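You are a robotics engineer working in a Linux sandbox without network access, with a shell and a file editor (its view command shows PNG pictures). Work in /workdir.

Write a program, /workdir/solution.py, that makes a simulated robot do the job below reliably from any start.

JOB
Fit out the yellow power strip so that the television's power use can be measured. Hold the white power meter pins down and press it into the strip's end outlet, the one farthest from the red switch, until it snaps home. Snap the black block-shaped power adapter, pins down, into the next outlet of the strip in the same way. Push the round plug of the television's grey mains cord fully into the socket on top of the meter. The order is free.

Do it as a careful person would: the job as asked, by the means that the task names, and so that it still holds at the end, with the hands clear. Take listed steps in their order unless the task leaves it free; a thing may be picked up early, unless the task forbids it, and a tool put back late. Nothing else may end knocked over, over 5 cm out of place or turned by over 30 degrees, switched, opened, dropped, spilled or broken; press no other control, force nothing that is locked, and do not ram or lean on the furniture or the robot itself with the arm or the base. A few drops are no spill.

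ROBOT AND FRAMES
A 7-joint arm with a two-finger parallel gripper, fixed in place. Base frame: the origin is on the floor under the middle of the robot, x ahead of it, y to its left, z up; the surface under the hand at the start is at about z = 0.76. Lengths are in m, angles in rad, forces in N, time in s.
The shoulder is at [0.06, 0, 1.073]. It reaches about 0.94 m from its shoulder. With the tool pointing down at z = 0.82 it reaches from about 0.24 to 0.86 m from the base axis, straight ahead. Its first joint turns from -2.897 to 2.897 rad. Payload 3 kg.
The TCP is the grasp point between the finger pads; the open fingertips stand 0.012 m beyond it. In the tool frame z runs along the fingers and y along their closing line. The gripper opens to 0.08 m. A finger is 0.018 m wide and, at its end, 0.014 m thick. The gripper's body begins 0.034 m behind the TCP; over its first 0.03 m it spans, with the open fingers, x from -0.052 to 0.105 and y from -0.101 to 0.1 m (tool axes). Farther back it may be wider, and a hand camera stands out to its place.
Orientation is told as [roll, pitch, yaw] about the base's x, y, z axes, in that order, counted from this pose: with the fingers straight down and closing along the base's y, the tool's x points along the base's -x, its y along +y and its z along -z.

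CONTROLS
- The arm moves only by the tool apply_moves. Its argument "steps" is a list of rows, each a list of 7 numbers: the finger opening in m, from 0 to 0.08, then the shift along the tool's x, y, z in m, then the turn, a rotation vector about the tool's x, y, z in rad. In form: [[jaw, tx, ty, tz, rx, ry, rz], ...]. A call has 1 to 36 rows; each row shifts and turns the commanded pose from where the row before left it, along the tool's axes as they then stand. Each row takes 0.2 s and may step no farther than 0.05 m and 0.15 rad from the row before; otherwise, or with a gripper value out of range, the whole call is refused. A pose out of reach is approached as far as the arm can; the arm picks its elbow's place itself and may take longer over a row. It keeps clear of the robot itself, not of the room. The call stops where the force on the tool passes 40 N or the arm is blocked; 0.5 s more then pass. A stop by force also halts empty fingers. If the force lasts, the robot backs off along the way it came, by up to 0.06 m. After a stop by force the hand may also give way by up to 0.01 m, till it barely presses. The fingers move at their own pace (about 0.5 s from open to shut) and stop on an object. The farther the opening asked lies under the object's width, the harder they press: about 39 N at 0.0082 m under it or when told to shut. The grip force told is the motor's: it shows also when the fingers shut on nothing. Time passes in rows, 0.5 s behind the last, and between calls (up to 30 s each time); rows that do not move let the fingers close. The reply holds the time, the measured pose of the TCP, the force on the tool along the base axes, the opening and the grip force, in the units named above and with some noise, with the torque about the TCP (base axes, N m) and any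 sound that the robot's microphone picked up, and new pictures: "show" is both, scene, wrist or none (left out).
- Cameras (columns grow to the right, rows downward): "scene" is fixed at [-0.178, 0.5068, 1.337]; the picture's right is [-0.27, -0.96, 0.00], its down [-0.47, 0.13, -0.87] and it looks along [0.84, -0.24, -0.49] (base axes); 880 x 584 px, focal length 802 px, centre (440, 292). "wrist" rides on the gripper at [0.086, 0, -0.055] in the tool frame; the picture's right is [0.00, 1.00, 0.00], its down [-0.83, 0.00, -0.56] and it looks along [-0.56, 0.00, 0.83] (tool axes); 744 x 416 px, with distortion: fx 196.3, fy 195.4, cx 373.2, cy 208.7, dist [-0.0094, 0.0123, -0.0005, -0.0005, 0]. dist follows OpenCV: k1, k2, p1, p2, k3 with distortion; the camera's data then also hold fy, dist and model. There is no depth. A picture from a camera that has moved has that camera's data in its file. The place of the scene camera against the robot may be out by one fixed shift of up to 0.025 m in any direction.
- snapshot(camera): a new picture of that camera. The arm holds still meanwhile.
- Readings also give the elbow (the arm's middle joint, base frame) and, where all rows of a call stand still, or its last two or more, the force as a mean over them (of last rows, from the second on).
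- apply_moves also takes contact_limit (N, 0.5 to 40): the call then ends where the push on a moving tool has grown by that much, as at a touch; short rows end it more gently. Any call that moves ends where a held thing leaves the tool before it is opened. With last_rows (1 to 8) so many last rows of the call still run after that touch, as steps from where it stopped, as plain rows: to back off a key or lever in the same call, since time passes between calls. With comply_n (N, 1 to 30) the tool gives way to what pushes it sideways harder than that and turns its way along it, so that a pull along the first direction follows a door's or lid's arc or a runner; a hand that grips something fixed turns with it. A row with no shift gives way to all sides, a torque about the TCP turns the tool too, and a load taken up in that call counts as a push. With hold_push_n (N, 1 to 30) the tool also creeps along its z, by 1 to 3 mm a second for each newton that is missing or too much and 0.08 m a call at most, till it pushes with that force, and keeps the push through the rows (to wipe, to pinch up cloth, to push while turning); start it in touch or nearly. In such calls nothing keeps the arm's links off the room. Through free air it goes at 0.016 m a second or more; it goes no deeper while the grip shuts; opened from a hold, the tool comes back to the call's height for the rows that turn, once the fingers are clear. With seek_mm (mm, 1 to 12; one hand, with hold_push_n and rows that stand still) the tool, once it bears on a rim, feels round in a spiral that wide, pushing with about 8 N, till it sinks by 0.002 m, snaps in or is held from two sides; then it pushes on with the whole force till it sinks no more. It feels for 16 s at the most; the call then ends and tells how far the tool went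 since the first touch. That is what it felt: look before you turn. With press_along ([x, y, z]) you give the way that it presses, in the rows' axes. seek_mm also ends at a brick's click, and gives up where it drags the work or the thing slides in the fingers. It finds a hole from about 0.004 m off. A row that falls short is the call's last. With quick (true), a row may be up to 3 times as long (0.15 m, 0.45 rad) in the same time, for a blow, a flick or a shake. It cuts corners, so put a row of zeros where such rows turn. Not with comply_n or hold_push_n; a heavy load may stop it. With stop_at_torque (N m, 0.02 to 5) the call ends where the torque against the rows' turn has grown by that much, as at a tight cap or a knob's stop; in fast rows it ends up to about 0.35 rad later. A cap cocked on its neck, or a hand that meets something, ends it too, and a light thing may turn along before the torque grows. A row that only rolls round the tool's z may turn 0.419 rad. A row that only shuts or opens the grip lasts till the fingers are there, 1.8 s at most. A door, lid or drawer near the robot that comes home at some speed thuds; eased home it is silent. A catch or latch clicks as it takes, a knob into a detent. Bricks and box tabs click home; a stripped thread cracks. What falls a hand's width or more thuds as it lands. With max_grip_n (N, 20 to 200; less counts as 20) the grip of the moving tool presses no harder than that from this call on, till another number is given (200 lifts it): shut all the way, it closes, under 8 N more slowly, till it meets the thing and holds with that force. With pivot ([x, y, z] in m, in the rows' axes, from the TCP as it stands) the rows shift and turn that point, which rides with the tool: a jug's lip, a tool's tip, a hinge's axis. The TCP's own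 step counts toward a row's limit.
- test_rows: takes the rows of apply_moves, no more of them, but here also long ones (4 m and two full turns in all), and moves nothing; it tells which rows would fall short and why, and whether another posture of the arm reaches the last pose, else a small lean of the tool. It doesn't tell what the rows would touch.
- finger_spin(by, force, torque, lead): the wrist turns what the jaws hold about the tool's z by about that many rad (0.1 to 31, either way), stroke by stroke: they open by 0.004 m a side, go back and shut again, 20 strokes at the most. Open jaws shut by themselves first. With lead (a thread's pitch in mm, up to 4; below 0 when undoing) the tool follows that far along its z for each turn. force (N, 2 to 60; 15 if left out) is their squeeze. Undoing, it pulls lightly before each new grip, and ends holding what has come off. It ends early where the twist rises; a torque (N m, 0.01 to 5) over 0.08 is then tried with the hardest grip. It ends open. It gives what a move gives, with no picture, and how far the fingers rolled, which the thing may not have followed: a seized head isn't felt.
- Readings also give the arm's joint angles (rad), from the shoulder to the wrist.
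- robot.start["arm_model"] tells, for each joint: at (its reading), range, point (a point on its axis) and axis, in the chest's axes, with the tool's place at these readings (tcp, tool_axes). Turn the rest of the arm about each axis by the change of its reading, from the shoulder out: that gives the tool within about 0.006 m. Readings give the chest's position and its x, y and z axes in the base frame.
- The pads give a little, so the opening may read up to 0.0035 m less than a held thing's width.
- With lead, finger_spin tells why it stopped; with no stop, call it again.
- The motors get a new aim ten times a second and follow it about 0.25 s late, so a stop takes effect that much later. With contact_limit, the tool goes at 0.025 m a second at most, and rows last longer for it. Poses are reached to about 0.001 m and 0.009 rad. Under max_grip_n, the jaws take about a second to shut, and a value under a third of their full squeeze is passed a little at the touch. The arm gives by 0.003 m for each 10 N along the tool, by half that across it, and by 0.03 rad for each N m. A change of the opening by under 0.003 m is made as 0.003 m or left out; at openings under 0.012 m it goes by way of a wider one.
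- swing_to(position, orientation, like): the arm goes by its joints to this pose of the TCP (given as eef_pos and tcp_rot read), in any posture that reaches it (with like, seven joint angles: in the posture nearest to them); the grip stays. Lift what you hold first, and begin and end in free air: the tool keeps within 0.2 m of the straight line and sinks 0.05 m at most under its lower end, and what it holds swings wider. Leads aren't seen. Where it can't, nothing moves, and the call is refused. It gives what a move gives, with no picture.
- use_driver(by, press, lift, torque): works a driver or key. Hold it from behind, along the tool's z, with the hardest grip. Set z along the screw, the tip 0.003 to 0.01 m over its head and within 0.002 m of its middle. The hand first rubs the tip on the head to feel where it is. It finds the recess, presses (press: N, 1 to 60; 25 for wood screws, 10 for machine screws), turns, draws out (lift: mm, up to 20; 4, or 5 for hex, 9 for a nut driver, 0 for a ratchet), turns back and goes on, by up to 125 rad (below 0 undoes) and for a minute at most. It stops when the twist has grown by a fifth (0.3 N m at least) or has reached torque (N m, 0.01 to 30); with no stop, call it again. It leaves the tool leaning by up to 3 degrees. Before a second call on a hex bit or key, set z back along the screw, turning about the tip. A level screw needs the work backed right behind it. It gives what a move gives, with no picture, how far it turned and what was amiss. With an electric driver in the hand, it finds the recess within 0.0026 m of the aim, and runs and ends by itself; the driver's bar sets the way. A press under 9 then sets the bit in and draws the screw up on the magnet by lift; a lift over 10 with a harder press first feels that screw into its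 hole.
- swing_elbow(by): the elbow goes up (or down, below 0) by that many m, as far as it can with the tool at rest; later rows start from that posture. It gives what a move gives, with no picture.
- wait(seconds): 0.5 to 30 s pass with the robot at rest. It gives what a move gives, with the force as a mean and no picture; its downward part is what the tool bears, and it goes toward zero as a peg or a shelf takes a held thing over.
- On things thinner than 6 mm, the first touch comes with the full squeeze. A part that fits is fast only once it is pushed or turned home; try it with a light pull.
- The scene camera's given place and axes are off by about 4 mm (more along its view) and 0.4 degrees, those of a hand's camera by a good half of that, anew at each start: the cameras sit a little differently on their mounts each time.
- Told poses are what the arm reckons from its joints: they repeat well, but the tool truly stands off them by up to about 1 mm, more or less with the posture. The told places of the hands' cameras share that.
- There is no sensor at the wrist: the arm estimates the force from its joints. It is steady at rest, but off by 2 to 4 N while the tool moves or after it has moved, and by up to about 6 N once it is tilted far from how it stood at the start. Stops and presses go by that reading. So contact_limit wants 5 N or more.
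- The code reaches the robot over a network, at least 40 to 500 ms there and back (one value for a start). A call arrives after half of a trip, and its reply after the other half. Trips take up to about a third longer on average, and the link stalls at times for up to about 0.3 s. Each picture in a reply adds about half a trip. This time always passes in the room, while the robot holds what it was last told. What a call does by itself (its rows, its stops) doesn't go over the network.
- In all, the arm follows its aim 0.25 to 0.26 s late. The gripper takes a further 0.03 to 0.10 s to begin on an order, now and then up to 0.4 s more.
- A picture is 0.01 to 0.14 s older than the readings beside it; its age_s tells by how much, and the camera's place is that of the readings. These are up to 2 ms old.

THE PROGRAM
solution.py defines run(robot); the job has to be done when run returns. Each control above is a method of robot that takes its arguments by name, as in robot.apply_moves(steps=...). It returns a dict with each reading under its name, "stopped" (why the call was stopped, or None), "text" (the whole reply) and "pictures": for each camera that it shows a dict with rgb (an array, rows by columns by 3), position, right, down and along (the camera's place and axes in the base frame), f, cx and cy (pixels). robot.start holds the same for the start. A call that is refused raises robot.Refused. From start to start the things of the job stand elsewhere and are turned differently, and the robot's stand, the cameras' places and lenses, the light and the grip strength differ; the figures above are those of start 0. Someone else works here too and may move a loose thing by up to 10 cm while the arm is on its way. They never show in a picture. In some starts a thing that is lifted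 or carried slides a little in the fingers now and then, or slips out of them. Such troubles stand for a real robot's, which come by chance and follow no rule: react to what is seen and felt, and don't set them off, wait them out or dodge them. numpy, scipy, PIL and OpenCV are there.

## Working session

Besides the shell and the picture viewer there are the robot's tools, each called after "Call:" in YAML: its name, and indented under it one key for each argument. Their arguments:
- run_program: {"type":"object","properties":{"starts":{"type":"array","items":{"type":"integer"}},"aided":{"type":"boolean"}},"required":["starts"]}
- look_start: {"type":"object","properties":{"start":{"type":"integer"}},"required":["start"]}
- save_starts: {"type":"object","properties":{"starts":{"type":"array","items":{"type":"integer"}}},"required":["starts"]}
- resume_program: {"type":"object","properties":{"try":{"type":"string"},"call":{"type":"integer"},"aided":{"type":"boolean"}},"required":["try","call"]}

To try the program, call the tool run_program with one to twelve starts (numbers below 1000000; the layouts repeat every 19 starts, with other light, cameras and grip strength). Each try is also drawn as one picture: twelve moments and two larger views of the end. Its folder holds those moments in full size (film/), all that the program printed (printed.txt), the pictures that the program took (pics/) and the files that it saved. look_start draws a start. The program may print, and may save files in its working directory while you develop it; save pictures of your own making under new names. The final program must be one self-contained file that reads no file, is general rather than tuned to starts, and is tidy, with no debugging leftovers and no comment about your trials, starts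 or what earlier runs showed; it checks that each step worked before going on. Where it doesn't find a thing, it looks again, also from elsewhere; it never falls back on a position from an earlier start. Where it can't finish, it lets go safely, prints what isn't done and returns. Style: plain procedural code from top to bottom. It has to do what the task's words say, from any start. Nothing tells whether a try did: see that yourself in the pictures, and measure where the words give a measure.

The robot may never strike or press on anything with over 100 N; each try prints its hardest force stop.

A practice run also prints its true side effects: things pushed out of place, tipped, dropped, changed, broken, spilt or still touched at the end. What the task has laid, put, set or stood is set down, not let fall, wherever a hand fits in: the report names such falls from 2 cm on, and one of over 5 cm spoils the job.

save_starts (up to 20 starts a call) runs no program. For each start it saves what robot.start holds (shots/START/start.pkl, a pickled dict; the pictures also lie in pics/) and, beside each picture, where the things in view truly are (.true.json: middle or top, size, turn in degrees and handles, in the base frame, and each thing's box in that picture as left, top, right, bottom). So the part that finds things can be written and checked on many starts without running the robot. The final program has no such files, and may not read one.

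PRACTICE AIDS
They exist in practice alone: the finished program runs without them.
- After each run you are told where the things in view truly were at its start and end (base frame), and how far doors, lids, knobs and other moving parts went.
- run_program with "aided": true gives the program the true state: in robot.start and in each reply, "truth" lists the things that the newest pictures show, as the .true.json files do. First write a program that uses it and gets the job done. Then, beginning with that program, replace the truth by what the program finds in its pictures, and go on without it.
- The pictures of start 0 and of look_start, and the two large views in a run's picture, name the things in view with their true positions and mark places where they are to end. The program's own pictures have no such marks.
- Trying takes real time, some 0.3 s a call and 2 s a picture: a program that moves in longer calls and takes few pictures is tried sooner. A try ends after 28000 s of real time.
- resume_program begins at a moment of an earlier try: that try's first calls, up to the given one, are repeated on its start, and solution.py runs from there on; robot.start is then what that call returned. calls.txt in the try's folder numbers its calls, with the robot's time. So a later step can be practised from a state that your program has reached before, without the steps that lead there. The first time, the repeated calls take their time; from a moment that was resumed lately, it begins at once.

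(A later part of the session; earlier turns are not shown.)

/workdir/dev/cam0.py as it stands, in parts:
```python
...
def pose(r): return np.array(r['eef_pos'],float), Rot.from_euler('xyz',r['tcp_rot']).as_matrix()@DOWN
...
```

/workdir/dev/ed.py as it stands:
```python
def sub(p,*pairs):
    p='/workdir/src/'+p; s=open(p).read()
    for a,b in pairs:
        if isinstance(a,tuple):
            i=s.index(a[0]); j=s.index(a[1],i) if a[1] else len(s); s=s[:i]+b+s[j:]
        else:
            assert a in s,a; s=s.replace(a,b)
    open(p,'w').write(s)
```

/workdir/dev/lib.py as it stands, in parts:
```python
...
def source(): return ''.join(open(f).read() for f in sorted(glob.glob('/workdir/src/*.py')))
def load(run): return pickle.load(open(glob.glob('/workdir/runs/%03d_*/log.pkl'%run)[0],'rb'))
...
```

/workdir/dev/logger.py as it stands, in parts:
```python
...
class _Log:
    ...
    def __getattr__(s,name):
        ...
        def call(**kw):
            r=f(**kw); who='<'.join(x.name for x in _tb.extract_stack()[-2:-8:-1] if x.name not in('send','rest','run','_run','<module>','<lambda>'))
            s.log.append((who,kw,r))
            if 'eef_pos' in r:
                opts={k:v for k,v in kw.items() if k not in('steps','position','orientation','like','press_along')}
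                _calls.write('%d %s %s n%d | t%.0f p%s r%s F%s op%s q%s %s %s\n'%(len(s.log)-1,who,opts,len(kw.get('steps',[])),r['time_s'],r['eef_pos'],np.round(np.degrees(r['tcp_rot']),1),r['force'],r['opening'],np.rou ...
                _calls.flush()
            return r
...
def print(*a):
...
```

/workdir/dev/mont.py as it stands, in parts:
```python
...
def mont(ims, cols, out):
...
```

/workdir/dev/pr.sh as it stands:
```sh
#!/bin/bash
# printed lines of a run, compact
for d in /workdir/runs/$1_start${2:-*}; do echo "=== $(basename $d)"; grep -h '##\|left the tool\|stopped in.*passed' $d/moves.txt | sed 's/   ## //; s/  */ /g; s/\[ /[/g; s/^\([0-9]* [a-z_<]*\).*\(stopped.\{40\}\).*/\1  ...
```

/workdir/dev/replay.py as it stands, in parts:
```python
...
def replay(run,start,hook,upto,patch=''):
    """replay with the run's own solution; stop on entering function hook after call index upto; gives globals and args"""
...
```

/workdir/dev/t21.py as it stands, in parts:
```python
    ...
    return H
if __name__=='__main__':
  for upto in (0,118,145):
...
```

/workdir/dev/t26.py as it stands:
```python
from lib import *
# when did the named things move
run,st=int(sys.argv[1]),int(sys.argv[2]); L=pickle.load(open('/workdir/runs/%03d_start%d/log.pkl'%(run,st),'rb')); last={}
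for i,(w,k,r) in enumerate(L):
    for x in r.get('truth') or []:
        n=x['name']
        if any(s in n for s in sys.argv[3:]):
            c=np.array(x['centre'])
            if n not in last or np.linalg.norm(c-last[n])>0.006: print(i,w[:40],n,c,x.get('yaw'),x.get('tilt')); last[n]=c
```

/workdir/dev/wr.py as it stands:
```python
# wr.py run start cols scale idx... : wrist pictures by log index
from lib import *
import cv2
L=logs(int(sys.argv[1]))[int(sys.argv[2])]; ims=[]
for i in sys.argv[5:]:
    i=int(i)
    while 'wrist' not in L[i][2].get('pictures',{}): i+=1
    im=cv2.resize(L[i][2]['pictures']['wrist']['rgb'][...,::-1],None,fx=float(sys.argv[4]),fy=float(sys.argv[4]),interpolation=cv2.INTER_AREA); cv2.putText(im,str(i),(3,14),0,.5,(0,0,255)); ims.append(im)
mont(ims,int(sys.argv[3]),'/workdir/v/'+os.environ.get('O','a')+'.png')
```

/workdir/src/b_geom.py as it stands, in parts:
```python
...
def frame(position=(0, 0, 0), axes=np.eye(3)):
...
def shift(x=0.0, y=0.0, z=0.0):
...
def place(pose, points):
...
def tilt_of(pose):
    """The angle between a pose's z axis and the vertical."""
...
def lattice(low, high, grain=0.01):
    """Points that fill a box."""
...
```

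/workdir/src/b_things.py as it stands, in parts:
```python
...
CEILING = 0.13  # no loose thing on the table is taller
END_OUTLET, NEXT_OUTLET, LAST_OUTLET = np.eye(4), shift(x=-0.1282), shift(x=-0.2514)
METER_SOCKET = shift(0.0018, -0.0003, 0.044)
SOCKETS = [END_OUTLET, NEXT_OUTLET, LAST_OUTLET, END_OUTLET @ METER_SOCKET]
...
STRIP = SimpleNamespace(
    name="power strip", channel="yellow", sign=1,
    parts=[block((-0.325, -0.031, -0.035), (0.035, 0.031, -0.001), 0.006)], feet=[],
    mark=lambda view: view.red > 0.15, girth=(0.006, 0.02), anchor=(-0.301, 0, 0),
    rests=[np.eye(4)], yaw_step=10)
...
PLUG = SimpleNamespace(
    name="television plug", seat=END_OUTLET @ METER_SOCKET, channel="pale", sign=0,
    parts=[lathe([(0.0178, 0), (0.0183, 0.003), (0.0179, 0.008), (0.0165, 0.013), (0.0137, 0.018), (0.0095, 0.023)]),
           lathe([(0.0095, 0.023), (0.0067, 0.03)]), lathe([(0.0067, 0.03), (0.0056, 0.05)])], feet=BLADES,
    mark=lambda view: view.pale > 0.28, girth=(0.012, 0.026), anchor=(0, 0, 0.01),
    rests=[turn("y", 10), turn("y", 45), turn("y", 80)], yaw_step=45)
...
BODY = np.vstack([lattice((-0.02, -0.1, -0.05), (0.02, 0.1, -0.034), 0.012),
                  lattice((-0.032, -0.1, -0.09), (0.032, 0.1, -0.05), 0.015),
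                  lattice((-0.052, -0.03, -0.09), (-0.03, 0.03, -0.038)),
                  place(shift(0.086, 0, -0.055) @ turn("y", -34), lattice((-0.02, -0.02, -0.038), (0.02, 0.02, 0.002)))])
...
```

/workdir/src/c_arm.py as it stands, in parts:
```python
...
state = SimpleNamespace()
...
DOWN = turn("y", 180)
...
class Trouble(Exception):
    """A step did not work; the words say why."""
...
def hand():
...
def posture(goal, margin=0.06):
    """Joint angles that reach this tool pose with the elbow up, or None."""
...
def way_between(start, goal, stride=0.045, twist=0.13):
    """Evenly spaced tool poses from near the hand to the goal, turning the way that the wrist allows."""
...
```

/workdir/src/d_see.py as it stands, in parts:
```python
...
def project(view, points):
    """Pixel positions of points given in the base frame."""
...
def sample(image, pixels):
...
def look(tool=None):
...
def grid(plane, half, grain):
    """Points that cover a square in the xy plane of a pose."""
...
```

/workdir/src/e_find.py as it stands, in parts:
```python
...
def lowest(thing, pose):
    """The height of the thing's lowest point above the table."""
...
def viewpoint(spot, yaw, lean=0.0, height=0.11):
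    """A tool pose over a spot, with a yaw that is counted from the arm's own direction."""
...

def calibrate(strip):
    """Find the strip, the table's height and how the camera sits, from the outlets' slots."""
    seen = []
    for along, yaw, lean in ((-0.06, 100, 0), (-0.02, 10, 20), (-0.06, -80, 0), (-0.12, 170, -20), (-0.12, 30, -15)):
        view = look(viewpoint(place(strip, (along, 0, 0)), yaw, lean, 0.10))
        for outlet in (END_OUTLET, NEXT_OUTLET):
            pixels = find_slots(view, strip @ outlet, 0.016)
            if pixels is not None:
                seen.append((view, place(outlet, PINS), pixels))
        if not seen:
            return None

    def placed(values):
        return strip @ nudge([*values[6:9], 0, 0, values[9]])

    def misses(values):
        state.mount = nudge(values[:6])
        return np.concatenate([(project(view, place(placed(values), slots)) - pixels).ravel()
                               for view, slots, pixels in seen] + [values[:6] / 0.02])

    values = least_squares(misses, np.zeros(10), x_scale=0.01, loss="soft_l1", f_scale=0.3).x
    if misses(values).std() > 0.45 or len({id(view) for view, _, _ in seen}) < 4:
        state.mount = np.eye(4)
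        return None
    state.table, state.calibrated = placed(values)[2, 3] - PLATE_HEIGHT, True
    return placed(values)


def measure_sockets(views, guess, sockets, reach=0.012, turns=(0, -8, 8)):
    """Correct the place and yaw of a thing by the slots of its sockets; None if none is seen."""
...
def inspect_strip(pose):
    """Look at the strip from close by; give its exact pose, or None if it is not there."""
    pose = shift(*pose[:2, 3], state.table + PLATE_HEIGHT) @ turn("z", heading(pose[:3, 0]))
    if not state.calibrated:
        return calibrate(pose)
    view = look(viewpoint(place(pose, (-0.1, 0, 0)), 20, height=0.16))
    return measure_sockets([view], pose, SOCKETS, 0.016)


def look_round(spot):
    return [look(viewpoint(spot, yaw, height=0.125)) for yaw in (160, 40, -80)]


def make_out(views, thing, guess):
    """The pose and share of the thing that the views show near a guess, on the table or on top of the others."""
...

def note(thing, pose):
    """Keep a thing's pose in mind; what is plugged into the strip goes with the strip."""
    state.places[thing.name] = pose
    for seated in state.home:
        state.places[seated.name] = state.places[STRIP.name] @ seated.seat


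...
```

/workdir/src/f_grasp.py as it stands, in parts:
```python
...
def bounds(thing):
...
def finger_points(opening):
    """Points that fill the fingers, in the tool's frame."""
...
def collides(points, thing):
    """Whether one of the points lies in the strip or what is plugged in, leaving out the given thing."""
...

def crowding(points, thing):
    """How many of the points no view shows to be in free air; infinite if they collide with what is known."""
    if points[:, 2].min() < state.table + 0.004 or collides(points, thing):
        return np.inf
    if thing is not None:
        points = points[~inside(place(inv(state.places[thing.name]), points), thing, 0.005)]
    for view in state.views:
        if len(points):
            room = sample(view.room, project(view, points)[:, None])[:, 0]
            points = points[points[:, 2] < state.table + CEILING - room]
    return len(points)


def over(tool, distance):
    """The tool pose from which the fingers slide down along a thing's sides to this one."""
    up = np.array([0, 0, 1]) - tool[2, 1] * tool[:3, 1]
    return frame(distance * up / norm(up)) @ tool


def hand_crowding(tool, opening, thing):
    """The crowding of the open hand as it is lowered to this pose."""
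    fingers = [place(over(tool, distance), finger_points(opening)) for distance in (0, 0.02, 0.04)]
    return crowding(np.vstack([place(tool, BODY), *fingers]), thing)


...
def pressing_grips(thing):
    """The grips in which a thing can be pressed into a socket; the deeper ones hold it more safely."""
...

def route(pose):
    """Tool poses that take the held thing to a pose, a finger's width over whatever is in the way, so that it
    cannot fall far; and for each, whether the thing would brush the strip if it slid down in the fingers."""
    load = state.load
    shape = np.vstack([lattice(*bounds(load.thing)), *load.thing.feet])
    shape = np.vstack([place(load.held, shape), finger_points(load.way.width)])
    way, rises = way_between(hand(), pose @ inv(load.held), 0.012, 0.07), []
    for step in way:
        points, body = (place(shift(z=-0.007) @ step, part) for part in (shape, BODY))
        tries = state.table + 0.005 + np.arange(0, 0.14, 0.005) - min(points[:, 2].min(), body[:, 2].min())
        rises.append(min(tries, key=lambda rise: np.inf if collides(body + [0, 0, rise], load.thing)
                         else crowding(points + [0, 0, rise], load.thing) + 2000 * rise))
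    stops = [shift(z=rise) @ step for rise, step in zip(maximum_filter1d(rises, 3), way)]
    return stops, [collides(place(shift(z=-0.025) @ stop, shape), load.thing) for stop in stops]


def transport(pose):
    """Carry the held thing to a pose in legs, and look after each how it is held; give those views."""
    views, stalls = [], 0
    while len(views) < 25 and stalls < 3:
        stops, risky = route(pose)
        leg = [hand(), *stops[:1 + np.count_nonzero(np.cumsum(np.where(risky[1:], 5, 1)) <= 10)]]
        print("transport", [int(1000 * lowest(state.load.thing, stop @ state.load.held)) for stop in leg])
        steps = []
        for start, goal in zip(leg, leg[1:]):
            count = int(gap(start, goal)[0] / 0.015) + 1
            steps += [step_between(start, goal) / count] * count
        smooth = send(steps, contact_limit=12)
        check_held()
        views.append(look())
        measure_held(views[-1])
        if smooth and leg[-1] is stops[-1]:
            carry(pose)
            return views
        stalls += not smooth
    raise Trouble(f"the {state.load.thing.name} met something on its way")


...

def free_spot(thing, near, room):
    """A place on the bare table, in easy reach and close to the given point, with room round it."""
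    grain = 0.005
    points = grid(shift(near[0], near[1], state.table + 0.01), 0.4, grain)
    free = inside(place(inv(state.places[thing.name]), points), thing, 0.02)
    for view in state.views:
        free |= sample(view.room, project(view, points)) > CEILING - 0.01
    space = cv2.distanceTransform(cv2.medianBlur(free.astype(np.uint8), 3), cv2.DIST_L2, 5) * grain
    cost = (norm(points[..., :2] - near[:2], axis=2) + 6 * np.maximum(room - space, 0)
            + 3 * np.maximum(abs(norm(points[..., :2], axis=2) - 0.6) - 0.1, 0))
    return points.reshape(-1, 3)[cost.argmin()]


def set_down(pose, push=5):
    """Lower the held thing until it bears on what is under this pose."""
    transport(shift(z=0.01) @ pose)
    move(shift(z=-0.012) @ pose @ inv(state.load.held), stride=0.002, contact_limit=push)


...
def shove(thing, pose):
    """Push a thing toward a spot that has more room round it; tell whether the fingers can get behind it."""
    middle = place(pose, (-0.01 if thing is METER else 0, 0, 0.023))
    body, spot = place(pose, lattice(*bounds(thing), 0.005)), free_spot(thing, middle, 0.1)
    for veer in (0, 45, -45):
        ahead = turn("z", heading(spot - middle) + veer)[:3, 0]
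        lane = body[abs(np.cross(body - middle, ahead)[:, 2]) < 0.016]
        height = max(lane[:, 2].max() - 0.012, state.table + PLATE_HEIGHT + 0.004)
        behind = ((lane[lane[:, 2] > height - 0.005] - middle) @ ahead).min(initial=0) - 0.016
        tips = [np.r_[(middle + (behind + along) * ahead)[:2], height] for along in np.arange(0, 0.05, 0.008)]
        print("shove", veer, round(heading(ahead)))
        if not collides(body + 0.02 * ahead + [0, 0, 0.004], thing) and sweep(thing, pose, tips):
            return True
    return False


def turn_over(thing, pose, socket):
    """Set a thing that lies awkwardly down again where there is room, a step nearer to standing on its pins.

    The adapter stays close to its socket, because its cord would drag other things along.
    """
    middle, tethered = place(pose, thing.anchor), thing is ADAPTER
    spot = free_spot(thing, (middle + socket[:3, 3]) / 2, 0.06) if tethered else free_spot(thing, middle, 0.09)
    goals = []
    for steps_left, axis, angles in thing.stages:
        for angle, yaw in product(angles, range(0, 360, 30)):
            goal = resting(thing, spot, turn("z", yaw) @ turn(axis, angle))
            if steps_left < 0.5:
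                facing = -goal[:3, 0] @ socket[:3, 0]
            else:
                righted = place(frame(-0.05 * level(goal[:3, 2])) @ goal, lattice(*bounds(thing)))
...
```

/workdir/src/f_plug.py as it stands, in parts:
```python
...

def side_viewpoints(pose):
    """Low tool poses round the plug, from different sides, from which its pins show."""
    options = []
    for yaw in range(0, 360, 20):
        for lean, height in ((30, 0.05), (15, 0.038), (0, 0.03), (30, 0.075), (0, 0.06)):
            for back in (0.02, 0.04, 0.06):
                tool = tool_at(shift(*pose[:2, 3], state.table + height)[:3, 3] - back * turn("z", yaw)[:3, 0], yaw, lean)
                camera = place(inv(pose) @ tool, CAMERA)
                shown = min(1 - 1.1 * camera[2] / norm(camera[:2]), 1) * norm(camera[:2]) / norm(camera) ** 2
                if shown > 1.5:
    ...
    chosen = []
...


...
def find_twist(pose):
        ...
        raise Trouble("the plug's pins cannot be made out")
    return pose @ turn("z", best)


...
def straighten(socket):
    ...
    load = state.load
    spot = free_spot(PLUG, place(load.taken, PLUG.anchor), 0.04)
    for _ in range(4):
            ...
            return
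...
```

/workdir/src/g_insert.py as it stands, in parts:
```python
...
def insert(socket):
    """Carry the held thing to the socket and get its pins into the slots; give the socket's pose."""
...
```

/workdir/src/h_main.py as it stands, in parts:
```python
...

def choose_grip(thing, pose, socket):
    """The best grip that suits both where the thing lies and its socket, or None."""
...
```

View /workdir/v/a.png

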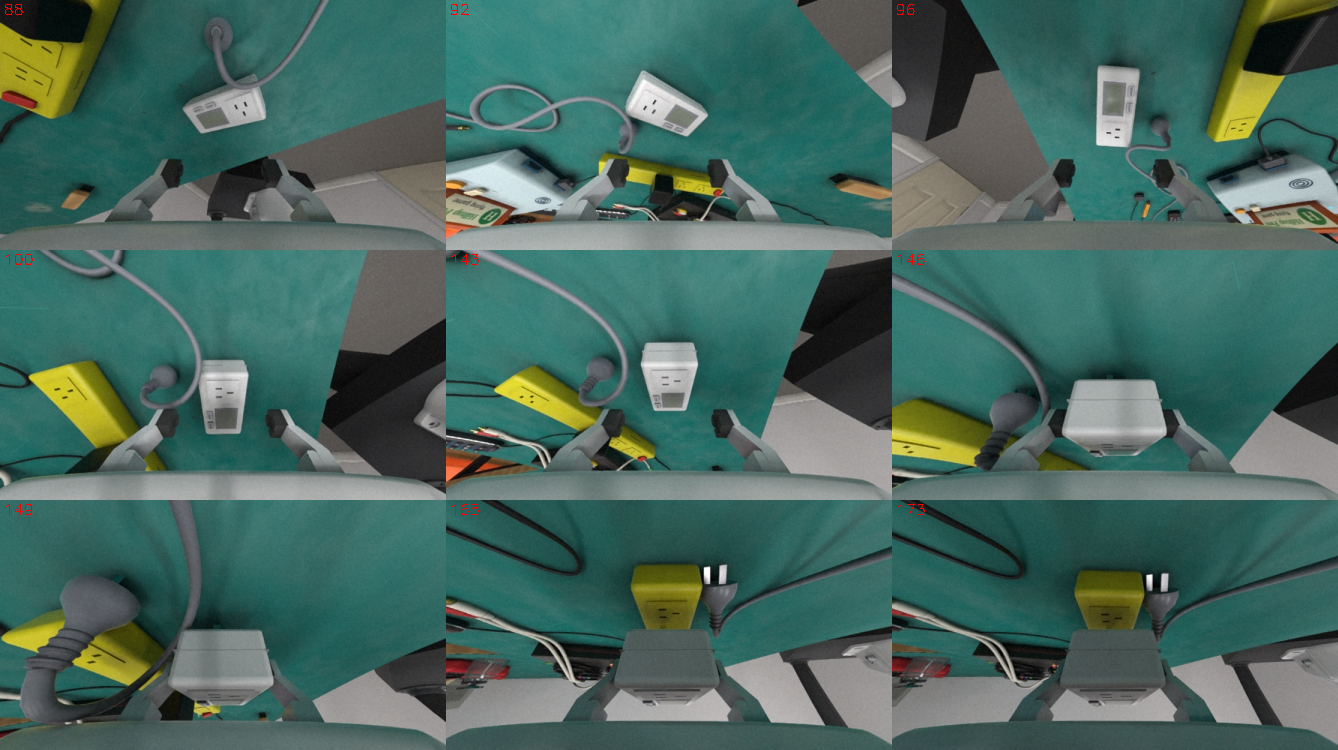

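```bash
cd /workdir; dev/pr.sh 025 17 'signs\|held 0.9\|side view' | cut -c1-130 | sed -n '1,44p'; grep -B3 -A3 'passed' runs/025_start9/moves.txt | cut -c1-260 | head; grep 'side view' runs/025_start9/moves.txt; cd dev; python3 t26.py 25 17 'remote' 'power adapter' phono | grep -v key | cut -c1-140 | head -30
```

```text
=== 025_start17
STRIP (array([0.6 , 0.429]), np.float64(-33.1))
inspect adapter 0.86 [0.378 0.435 0.799] 1 -0.0
depth [-59.9 -112.4 -19.8 0.4 -0.5 -12. ]
take adapter yaw 45.0 lean 1 theta 0 crowd 0
unmoved 0.98 [-0. 0. 0. -10. 2. -1.]
unmoved 1.0 [-0. -0. 1. 11. 4. 2.]
transport [0, 12, 15, 15, 15, 15, 28, 32]
held 0.88 [0.2 -0.3 0.6 0. 0.7 -0.2]
transport [32, 32, 44, 47]
45 transport<approach<insert<advance<plug_in stopped in row 4: the held thing left the tool;
Starting afresh: the adapter is not between the fingers.
inspect adapter 0.27 [0.449 0.48 0.853] 55 0.055
inspect adapter 0.4 [0.508 0.795 0.826] 39 0.025
inspect adapter 0.35 [0.56 0.775 0.78 ] 14 -0.021
inspect adapter 0.39 [0.524 0.634 0.791] 19 -0.01
inspect adapter 0.36 [0.436 0.682 0.807] 20 0.006
Starting afresh: a place is out of reach.
inspect adapter 0.24 [0.478 0.504 0.819] 90 0.023
inspect adapter 0.72 [0.431 0.67 0.831] 90 0.038
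depth [-127.3 125. 37. 84. -38. -38.1]
turn over 627 90 -> 0 [0.377 0.465 0.771] lean 45
take adapter yaw 8.0 lean 45 theta 45 crowd 29
unmoved 0.75 [-1. 1. 0. 28. 6. -5.]
unmoved 0.91 [-1. 1. 0. 18. 10. -1.]
transport [37, 42, 38, 25, 22, 40, 40]
held 0.8 [0.6 -0.9 -0.1 0.3 15.7 0.1]
transport [46, 46, 46, 46]
held 0.81 [0.7 -0.3 0.3 -0.1 -1.7 0.2]
transport [46, 46, 51, 51]
transport [51, 52, 51, 51]
transport [51, 52, 52, 51]
transport [52, 52, 52, 51]
transport [51, 52, 52, 51]
transport [51, 52, 52, 51]
transport [52, 53, 48, 41]
transport [41, 42, 37, 31]
transport [32, 27, 22, 17, 16, 21, 16]
inspect adapter 0.89 [0.353 0.453 0.797] 33 -0.001
depth [-77.5 -116.7 -16.9 25.3 -27.9 -93.6]
take adapter yaw 140.0 lean 33 theta 0 crowd 6
unmoved 0.94 [0. -0. -0. 2. -4. -0.]
unmoved 0.88 [0. 0. 0. 13. 4. 4.]
transport [-1, 22, 23, 13, 13, 13, 13, 13, 13, 13]
174 travel<look_low<find_twist<g<advance<plug_in {} n0 | t296 p[0.6734, 0.3652, 0.9604] r[ -0.1   0.  120.1] F[-1.3, 0.6, 1.5] op0.0798 q[ 0.52  0.62  0.02  1.46 -0.02  1.06 -1.55]  
175 move<travel<look_low<find_twist<g {} n3 | t297 p[0.6737, 0.3654, 0.8606] r[  0.    0.1 120. ] F[-0.7, 0.3, 1.8] op0.0798 q[ 0.51  0.76  0.03  1.5  -0.03  0.89 -1.54]  
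176 move<look_low<find_twist<g<advance {} n3 | t298 p[0.6773, 0.3644, 0.8044] r[ -0.7  -0.4 120. ] F[-4.4, -6.1, 27.1] op0.0798 q[ 0.5   0.86  0.04  1.48 -0.04  0.79 -1.54]  
177 move<look_low<find_twist<g<advance {} n1 | t299 p[0.6777, 0.3672, 0.8034] r[ -1.   -1.2 120.3] F[-2.4, -0.4, 10.3] op0.0798 q[ 0.49  0.86  0.06  1.48 -0.03  0.78 -1.56] stopped in row 1: the force on the tool passed its limit at 41 N (the readings are from
   ## Starting afresh: the hand met something on its way down.
178 move<put_back<plug_in {} n4 | t301 p[0.6757, 0.3667, 0.8696] r[ -0.8  -0.7 120.2] F[0.0, -0.3, 1.0] op0.0798 q[ 0.48  0.74  0.06  1.5  -0.04  0.88 -1.54]  
179 move<travel<look<inspect_strip<inspect_strip {} n3 | t302 p[0.675, 0.3665, 0.9603] r[ -0.8  -0.7 120.2] F[-0.4, 0.4, 0.2] op0.0798 q[ 0.47  0.62  0.08  1.47 -0.04  1.04 -1.54]  
   ## side view 4.5 80 30 1
   ## side view 4.4 40 30 0
   ## side view 0.4 120 0 4
   ## side view 4.4 80 30 1
   ## side view 3.7 20 30 3
   ## side view 0.4 120 0 5
   ## side view 6.8 80 30 0
   ## side view 6.8 120 30 0
   ## side view 5.2 40 30 0
   ## side view 0.7 160 0 4
0 start power adapter [0.379 0.436 0.791] -45.0 0
3 travel<look<calibrate<inspect_strip<insp phono plug [0.719 0.665 0.765] -37.0 1
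3 travel<look<calibrate<inspect_strip<insp phono plug [0.731 0.679 0.765] -27.0 3
4 move<travel<look<calibrate<inspect_strip phono plug [0.719 0.665 0.765] -37.0 1
4 move<travel<look<calibrate<inspect_strip phono plug [0.731 0.679 0.765] -27.0 3
5 look<calibrate<inspect_strip<inspect_str phono plug [0.719 0.665 0.765] -37.0 1
5 look<calibrate<inspect_strip<inspect_str phono plug [0.731 0.679 0.765] -27.0 3
6 move<travel<look<calibrate<inspect_strip phono plug [0.719 0.665 0.765] -37.0 1
6 move<travel<look<calibrate<inspect_strip phono plug [0.731 0.679 0.765] -27.0 3
7 travel<look<calibrate<inspect_strip<insp phono plug [0.719 0.665 0.765] -37.0 1
11 travel<look<calibrate<inspect_strip<insp phono plug [0.731 0.679 0.765] -27.0 3
12 move<travel<look<calibrate<inspect_strip phono plug [0.719 0.665 0.765] -37.0 1
12 move<travel<look<calibrate<inspect_strip phono plug [0.731 0.679 0.765] -27.0 3
13 look<calibrate<inspect_strip<inspect_str phono plug [0.719 0.665 0.765] -37.0 1
13 look<calibrate<inspect_strip<inspect_str phono plug [0.731 0.679 0.765] -27.0 3
14 move<travel<look<calibrate<inspect_strip phono plug [0.719 0.665 0.765] -37.0 1
14 move<travel<look<calibrate<inspect_strip phono plug [0.731 0.679 0.765] -27.0 3
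15 travel<look<calibrate<inspect_strip<insp phono plug [0.719 0.665 0.765] -37.0 1
15 travel<look<calibrate<inspect_strip<insp phono plug [0.731 0.679 0.765] -27.0 3
16 move<travel<look<calibrate<inspect_strip phono plug [0.719 0.665 0.765] -37.0 1
16 move<travel<look<calibrate<inspect_strip phono plug [0.731 0.679 0.765] -27.0 3
17 look<calibrate<inspect_strip<inspect_str phono plug [0.719 0.665 0.765] -37.0 1
17 look<calibrate<inspect_strip<inspect_str phono plug [0.731 0.679 0.765] -27.0 3
18 move<travel<look<calibrate<inspect_strip phono plug [0.719 0.665 0.765] -37.0 1
18 move<travel<look<calibrate<inspect_strip phono plug [0.731 0.679 0.765] -27.0 3
19 travel<look<calibrate<inspect_strip<insp phono plug [0.719 0.665 0.765] -37.0 1
19 travel<look<calibrate<inspect_strip<insp phono plug [0.731 0.679 0.765] -27.0 3
20 move<travel<look<calibrate<inspect_strip phono plug [0.719 0.665 0.765] -37.0 1
20 move<travel<look<calibrate<inspect_strip phono plug [0.731 0.679 0.765] -27.0 3
21 look<calibrate<inspect_strip<inspect_str phono plug [0.719 0.665 0.765] -37.0 1
```

View /workdir/runs/025_start17/film.png

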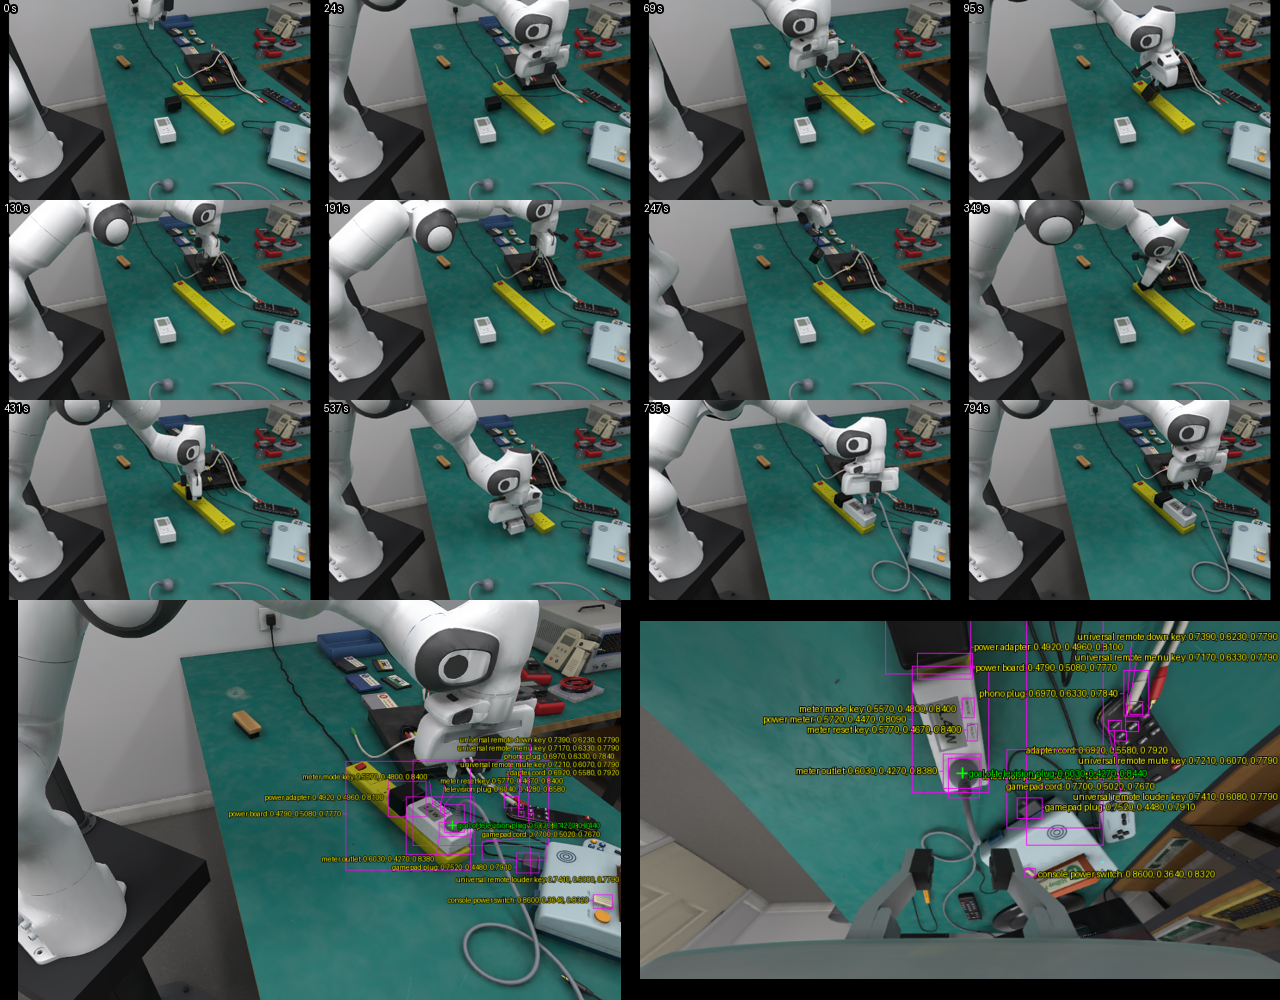

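```bash
cd /workdir/dev; python3 t26.py 25 17 'power adapter' 'remote mute' | cut -c1-140 | head -24; sed -n '/^4[3-9] \|^5[0-8] /p' ../runs/025_start17/moves.txt | cut -c1-150;  python3 wr.py 25 17 3 0.6 44 49 52 55 58 62
```

```text
0 start power adapter [0.379 0.436 0.791] -45.0 0
43 transport<approach<insert<advance<plug_i power adapter [0.435 0.466 0.823] -39.0 1
45 transport<approach<insert<advance<plug_i power adapter [0.45  0.448 0.793] -36.0 46
46 move<put_back<plug_in power adapter [0.443 0.479 0.851] -29.0 69
47 move<travel<look<inspect_strip<inspect_s power adapter [0.445 0.471 0.903] -23.0 63
48 travel<look<inspect_strip<inspect_strip< power adapter [0.491 0.484 0.902] 16.0 75
50 travel<look<look_round<inspect<find<adva power adapter [0.46  0.476 0.911] 108.0 69
52 travel<look<look_round<inspect<find<adva power adapter [0.445 0.473 0.91 ] 20.0 71
54 travel<look<look_round<inspect<find<adva power adapter [0.453 0.492 0.91 ] -70.0 70
56 travel<look<guesses_for<find<advance<plu power adapter [0.383 0.372 1.026] 134.0 63
58 travel<look<look_round<inspect<find<adva power adapter [0.435 0.689 0.891] 139.0 74
59 move<travel<look<look_round<inspect power adapter [0.435 0.69  0.853] 138.0 73
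61 move<travel<look<look_round<inspect power adapter [0.433 0.69  0.89 ] 139.0 73
62 travel<look<look_round<inspect<find<adva power adapter [0.418 0.687 0.89 ] 40.0 73
63 move<travel<look<look_round<inspect power adapter [0.418 0.686 0.853] 55.0 73
65 move<travel<look<look_round<inspect power adapter [0.418 0.685 0.888] 64.0 73
66 travel<look<look_round<inspect<find<adva power adapter [0.425 0.706 0.876] -49.0 73
67 move<travel<look<look_round<inspect power adapter [0.417 0.701 0.847] -37.0 93
69 move<travel<look<look_round<inspect power adapter [0.417 0.693 0.86 ] -46.0 71
70 travel<look<look_round<inspect<find<adva power adapter [0.376 0.738 0.862] -166.0 74
71 move<travel<look<look_round<inspect power adapter [0.36  0.733 0.833] 177.0 82
73 move<travel<look<look_round<inspect power adapter [0.381 0.74  0.86 ] -157.0 74
74 travel<look<look_round<inspect<find<adva power adapter [0.367 0.731 0.862] 66.0 71
75 move<travel<look<look_round<inspect power adapter [0.365 0.721 0.836] 70.0 70
43 transport<approach<insert<advance<plug_in {'contact_limit': 12} n8 | t89 p[0.4349, 0.4664, 0.8272] r[-0.4  0.  50.8] F[-1.6, -0.2, -0.4] op0.0479 q
44 look<transport<approach<insert {'show': 'wrist'} n1 | t90 p[0.4349, 0.4663, 0.8273] r[-0.5  0.  50.8] F[-1.6, -0.3, -0.5] op0.0479 q[ 0.85  0.52  0
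45 transport<approach<insert<advance<plug_in {'contact_limit': 12} n4 | t93 p[0.4545, 0.4767, 0.8416] r[-0.4  0.1 52.8] F[-0.4, -1.3, 0.6] op0.0 q[ 0.
46 move<put_back<plug_in {} n4 | t95 p[0.4538, 0.4775, 0.9101] r[-0.4  0.1 52.8] F[0.5, 0.7, -3.2] op0.0 q[ 0.82  0.41  0.07  1.95 -0.05  0.79 -0.01] 
47 move<travel<look<inspect_strip<inspect_strip {} n2 | t96 p[0.454, 0.4771, 0.9626] r[-0.5  0.  52.8] F[0.1, -0.7, -1.0] op0.0 q[ 0.81  0.33  0.08  1
48 travel<look<inspect_strip<inspect_strip<inspect<find {} n0 | t97 p[0.515, 0.4836, 0.9595] r[ 0.   0.  63.3] F[-1.2, 1.1, -1.7] op0.0 q[ 0.79  0.46 
49 look<inspect_strip<inspect_strip<inspect {'show': 'wrist'} n1 | t98 p[0.5151, 0.4835, 0.9598] r[-0.1 -0.1 63.1] F[-1.2, 1.3, -2.4] op0.0 q[ 0.79  0
50 travel<look<look_round<inspect<find<advance {} n0 | t103 p[0.4543, 0.4772, 0.9715] r[  -0.1   -0.1 -153.9] F[0.6, -0.3, -1.7] op0.0 q[ 0.87  0.32  
51 look<look_round<inspect<find {'show': 'wrist'} n1 | t104 p[0.4543, 0.4773, 0.9714] r[  -0.1   -0.2 -153.5] F[0.5, 1.0, -2.6] op0.0 q[ 0.86  0.32  0
52 travel<look<look_round<inspect<find<advance {} n0 | t108 p[0.4545, 0.4771, 0.9709] r[-0.1 -0.3 86.3] F[-0.1, 1.7, 0.5] op0.0 q[ 0.86  0.31  0.02  1
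53 look<look_round<inspect<find {'show': 'wrist'} n1 | t109 p[0.4546, 0.4771, 0.9709] r[-0.1 -0.3 86.4] F[-0.1, 1.7, 0.4] op0.0 q[ 0.86  0.31  0.02  1
54 travel<look<look_round<inspect<find<advance {} n0 | t113 p[0.4547, 0.4772, 0.9708] r[  0.   -0.2 -33.5] F[-0.6, 1.0, -1.2] op0.0 q[ 0.9   0.32 -0.0
55 look<look_round<inspect<find {'show': 'wrist'} n1 | t114 p[0.4548, 0.4773, 0.9708] r[  0.   -0.2 -33.5] F[-0.6, 1.1, -1.3] op0.0 q[ 0.9   0.32 -0.0
56 travel<look<guesses_for<find<advance<plug_in {} n0 | t123 p[0.3586, 0.3774, 1.0809] r[  -0.1   25.1 -133.8] F[1.1, 1.9, -3.6] op0.0 q[ 0.91 -0.39 -
57 look<guesses_for<find<advance {'show': 'wrist'} n1 | t124 p[0.3587, 0.3773, 1.0808] r[  -0.1   25.  -133.8] F[1.0, 1.7, -3.6] op0.0 q[ 0.91 -0.39 -
58 travel<look<look_round<inspect<find<advance {} n0 | t129 p[0.4263, 0.6945, 0.9614] r[   0.2   -0.1 -141.4] F[0.1, -1.2, 0.5] op0.0 q[ 1.06  0.96  0
```

View /workdir/v/a.png

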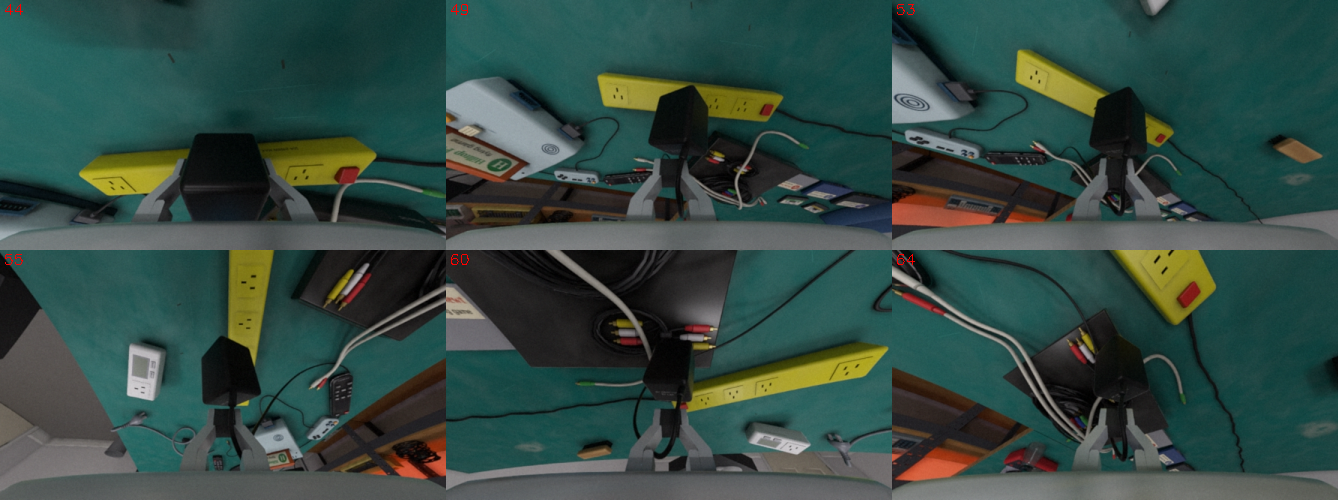

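```bash
cd /workdir/dev; cat lib.py | head -30; cat > t27.py <<'E'
from t21 import *
def hmap(H,c,half=0.3,grain=0.005):
    st=H['state']; top=np.zeros((2*round(half/grain)+1,)*2,np.float32)
    for h in np.arange(0.005,0.131,0.005):
        pts=H['grid'](H['shift'](c[0],c[1],st.table+h),half,grain)
        room=np.max([H['sample'](v.room,H['project'](v,pts)) for v in st.views],axis=0)
        top[h<0.13-room]=h
    return top
if __name__=='__main__':
  ims=[]
  for s in (10,16,9,13):
    L=pickle.load(open('/workdir/runs/025_start%d/log.pkl'%s,'rb'))
    for hook,upto in (('take',10),('take',75),('side_viewpoints',0)):
        G,a,F=replay(25,s,hook,upto)
        t=time.time(); top=hmap(G,(0.5,0.4)); print(s,hook,F.i,len(G['state'].views),time.time()-t)
        im=cv2.applyColorMap(np.uint8(top/0.13*255)[::-1],cv2.COLORMAP_JET); im=cv2.resize(im,None,fx=2.7,fy=2.7,interpolation=0)
        ims.append(im)
  ims=[ims[j*3+i] for i in range(3) for j in range(4)]
  mont(ims,4,'/workdir/v/a.png')
E
time python3 t27.py
```

```text
import sys, pickle, glob, os, time
sys.path.insert(0,'/workdir/dev')
from mont import mont
import numpy as np
np.set_printoptions(precision=4, suppress=True, linewidth=170)
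def source(): return ''.join(open(f).read() for f in sorted(glob.glob('/workdir/src/*.py')))
def load(run): return pickle.load(open(glob.glob('/workdir/runs/%03d_*/log.pkl'%run)[0],'rb'))
def logs(run):
    return {int(d.split('start')[1]):pickle.load(open(d+'/log.pkl','rb')) for d in sorted(glob.glob('/workdir/runs/%03d_*'%run)) if os.path.exists(d+'/log.pkl')}
def shots(L,tag=''): return [r for w,k,r in L if tag in w and 'wrist' in r.get('pictures',{})]
def truth(L,name):
    for _,_,r in L:
        for x in r.get('truth') or []:
            if x['name']==name: return x
10 take 35 10 0.11511111259460449
10 take 92 5 0.056145668029785156
10 side_viewpoints 156 5 0.05628538131713867
16 take 37 11 0.1293044090270996
16 take 96 5 0.052590370178222656
16 side_viewpoints 293 5 0.058777570724487305
9 take 39 12 0.14388513565063477
9 take 100 5 0.04941248893737793
9 side_viewpoints 160 5 0.05042457580566406
13 take 35 10 0.10141706466674805
13 take 100 5 0.05739617347717285
13 side_viewpoints 167 5 0.053537845611572266
real	1m3.020s
user	1m1.896s
sys	0m2.645s
```

View /workdir/v/a.png

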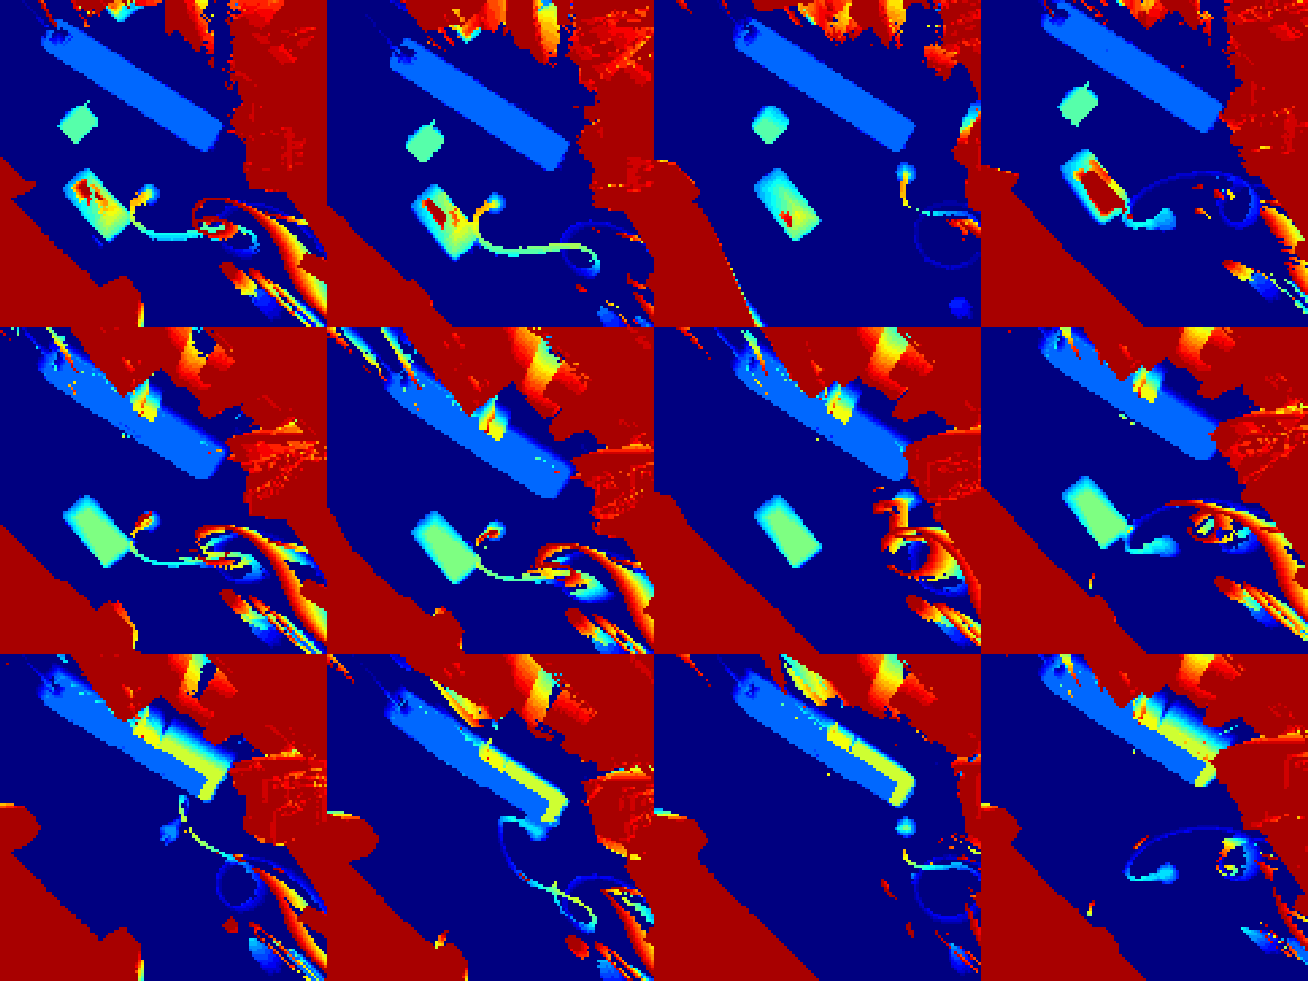

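```bash
cd /workdir; cp -r src /tmp/src_ctx4; cat > /tmp/e.py <<'E'
import sys; sys.path.insert(0,'/workdir/dev')
from ed import sub
sub('e_find.py',(('            note(thing, pose)\n            for known','            return pose\n    raise Trouble(f"the {thing.name} was not found")'),'            note(thing, pose)\n'),
 ('''    view = look(viewpoint(place(pose, (-0.1, 0, 0)), 20, height=0.16))
    return measure_sockets([view], pose, SOCKETS, 0.016)


def look_round(spot):
    return [look(viewpoint(spot, yaw, height=0.125)) for yaw in (160, 40, -80)]
''','''    return measure_sockets(look_round(place(pose, (-0.07, 0, 0))), pose, SOCKETS, 0.016)
'''),
 ('''def calibrate(strip):''','''def look_round(spot):
    return [look(viewpoint(spot, yaw, height=0.125)) for yaw in (160, 40, -80)]


def calibrate(strip):'''))
sub('f_grasp.py',(('def crowding(points, thing):','def over(tool'),'''def cells(points):
    """The columns and rows of the height map under these points."""
    return np.clip(np.round((points[:, :2] - state.ground[0, 0, :2]) / GRAIN), 0, len(state.ground) - 1).astype(np.int32)


def survey(thing):
    """Map how high things stand round a thing and its socket: as high as no view shows free air.

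    The thing itself is left out unless it is None.
    """
    state.ground = grid(shift(*state.places[(thing or PLUG).name][:2, 3], state.table), 0.5, GRAIN)
    seen, known = np.zeros((2, *state.ground.shape[:2]), np.float32)
    for height in np.arange(GRAIN, CEILING + GRAIN / 2, GRAIN):
        room = np.max([sample(view.room, project(view, state.ground + [0, 0, height])) for view in state.views], axis=0)
        seen[room < CEILING - height + GRAIN / 2] = height
    for other in filter(None, (STRIP, *state.home, thing)):
        shape = place(state.places[other.name], np.vstack(other.parts + other.feet))
        under = cv2.fillConvexPoly(np.zeros(seen.shape, np.uint8), cv2.convexHull(cells(shape)), 1)
        if other is not STRIP:
            seen[cv2.dilate(under, np.ones((3, 3))) > 0] = 0
        if other is not thing:
            known = np.maximum(known, under * np.float32(shape[:, 2].max() - state.table))
    state.skyline = np.maximum(seen, known)


def depths(points, skyline):
    """How far each point lies under the top of what stands on the table there."""
    return state.table + skyline[tuple(cells(points).T[::-1])] - points[:, 2]


def crowding(points, thing):
    """How many of the points may meet something as they come down; infinite if they surely do."""
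    if points[:, 2].min() < state.table + 0.004 or collides(points, thing):
        return np.inf
    return np.count_nonzero(depths(points, state.skyline) > 0)


'''),
 ('''    fingers = [place(over(tool, distance), finger_points(opening)) for distance in (0, 0.02, 0.04)]
    return crowding(np.vstack([place(tool, BODY), *fingers]), thing)
''','''    return crowding(place(tool, np.vstack([BODY, finger_points(opening)])), thing)
'''),
 (('def route(pose):','def transport(pose)'),'''def route(pose):
    """Tool poses that take the held thing to a pose, round or a finger's width over whatever is in the way, so that
    it cannot fall far; and for each, whether the thing would brush the strip if it slid down in the fingers."""
    load, skyline = state.load, cv2.dilate(state.skyline, np.ones((3, 3)))
    shape = place(load.held, np.vstack([lattice(*bounds(load.thing)), *load.thing.feet]))
    whole = np.vstack([shape, finger_points(load.way.width), BODY])
    straight, options = way_between(hand(), pose @ inv(load.held), 0.012, 0.07), []
    aside = np.cross([0, 0, 1], (straight[-1] - straight[0])[:3, 3])
    for bow in (0, 0.15, -0.15, 0.3, -0.3):
        way = [frame(bow * np.sin(phase) * aside) @ step for phase, step in zip(np.linspace(0, np.pi, len(straight)), straight)]
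        rises = maximum_filter1d([depths(place(step, whole), skyline).max() + 0.01 for step in way], 3)
        options.append((rises.mean() + 0.03 * abs(bow), [shift(z=rise) @ step for rise, step in zip(rises, way)]))
    stops = min(options, key=lambda option: option[0])[1]
    return stops, [collides(place(shift(z=-0.025) @ stop, shape), load.thing) for stop in stops]


'''),
 (('def free_spot(','def set_down'),'''def free_spot(near, room):
    """A place on the bare table, in easy reach and close to the given point, with room round it."""
    space = cv2.distanceTransform(np.uint8(cv2.medianBlur(state.skyline, 3) < 0.012), cv2.DIST_L2, 5) * GRAIN
    cost = (norm(state.ground[..., :2] - near[:2], axis=2) + 6 * np.maximum(room - space, 0)
            + 3 * np.maximum(abs(norm(state.ground[..., :2], axis=2) - 0.6) - 0.1, 0))
    return state.ground.reshape(-1, 3)[cost.argmin()]


'''),
 ('free_spot(thing, middle, 0.1)','free_spot(middle, 0.1)'),
 ('free_spot(thing, (middle + socket[:3, 3]) / 2, 0.06) if tethered else free_spot(thing, middle, 0.09)','free_spot((middle + socket[:3, 3]) / 2, 0.06) if tethered else free_spot(middle, 0.09)'))
sub('f_plug.py',('free_spot(PLUG, place','free_spot(place'))
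sub('b_things.py',('END_OUTLET, NEXT','GRAIN = 0.005  # of the height map\nEND_OUTLET, NEXT'))
E
python3 /tmp/e.py; cd dev; cat > t28.py <<'E'
from t21 import *
import sys
def snap(run,s,hook,upto):
    f='/tmp/snap_%d_%d_%s_%d.pkl'%(run,s,hook,upto)
    if not os.path.exists(f):
        G,a,F=replay(run,s,hook,upto); d=dict(G['state'].__dict__); d.pop('robot'); d['home']=[t.name for t in d['home']]; d['load']=None
        for v in d['views']:
            bare=(v.pale<0.3*v.bright)&(v.bright>0.4); r,g,b=cv2.split(cv2.GaussianBlur(v.rgb,(0,0),.7)); bare&=b>.6*g
            v.room=v.clear*np.float32(np.where(bare,.13,(v.yellow>.35)*.095))
        pickle.dump((d,[x.name if hasattr(x,'parts') else x for x in a]),open(f,'wb'))
    d,a=pickle.load(open(f,'rb')); H={}; exec(source(),H); N={t.name:t for t in H['THINGS']}
    d['home']=[N[n] for n in d['home']]; H['state'].__dict__.update(d)
    return H,[N[x] if isinstance(x,str) else x for x in a]
def mapim(H,half=0.22):
    n=int(half/.005); c=len(H['state'].skyline)//2; top=H['state'].skyline[c-n:c+n,c-n:c+n]
    return cv2.resize(cv2.applyColorMap(np.uint8(top/0.13*255)[::-1],cv2.COLORMAP_JET),None,fx=3,fy=3,interpolation=0)
if __name__=='__main__':
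  ims=[]
  for upto in (10,75,130):
    for s in (10,16,9,13,4):
        H,(thing,pose,socket)=snap(25,s,'choose_grip',upto if (s,upto)!=(16,130) else 290); globals().update(H)
        t=time.time(); survey(thing); ims.append(mapim(H))
        way=choose_grip(thing,pose,socket)
        if way is None: print(s,thing.name,None); continue
        tool=pose@way.tool
        print(s,thing.name,'theta',round(tilt_of(way.tool@DOWN)),'cost',way.cost,'fingers',crowding(place(tool,finger_points(way.opening)),thing),'body',crowding(place(tool,BODY),thing),[ (w.cost,hand_crowding(pose@w.tool,w.opening,thing)) for w in pressing_grips(thing)[:8] if thing is not PLUG])
        state.reply=dict(state.reply,eef_pos=tool[:3,3],tcp_rot=Rotation.from_matrix((tool@DOWN)[:3,:3]).as_euler('xyz')); state.reply['joint angles']=posture(tool)
        state.load=SimpleNamespace(thing=thing,held=inv(way.tool),way=way)
        stops,_=route(socket@shift(z=.028)); print('    ',[int(1000*lowest(thing,p@state.load.held)) for p in stops],round(time.time()-t,1))
        for p in stops:
            q=(p[:2,3]-pose[:2,3])/.005*3; cv2.circle(ims[-1],(int(132+q[0]),int(132-q[1])),1,(255,255,255))
  mont(ims,5,'/workdir/v/a.png')
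E
time python3 t28.py
```

```text
Traceback (most recent call last):
  File "/workdir/dev/t28.py", line 21, in <module>
    H,(thing,pose,socket)=snap(25,s,'choose_grip',upto if (s,upto)!=(16,130) else 290); globals().update(H)
                          ~~~~^^^^^^^^^^^^^^^^^^^^^^^^^^^^^^^^^^^^^^^^^^^^^^^^^^^^^^^^
  File "/workdir/dev/t28.py", line 11, in snap
    d,a=pickle.load(open(f,'rb')); H={}; exec(source(),H); N={t.name:t for t in H['THINGS']}
                                         ~~~~^^^^^^^^^^^^
  File "<string>", line 104
    SOCKETS = [GRAIN = 0.005  # of the height map
               ^^^^^^^^^^^^^
SyntaxError: invalid syntax. Maybe you meant '==' or ':=' instead of '='?

real	0m2.560s
user	0m2.500s
sys	0m0.217s
```

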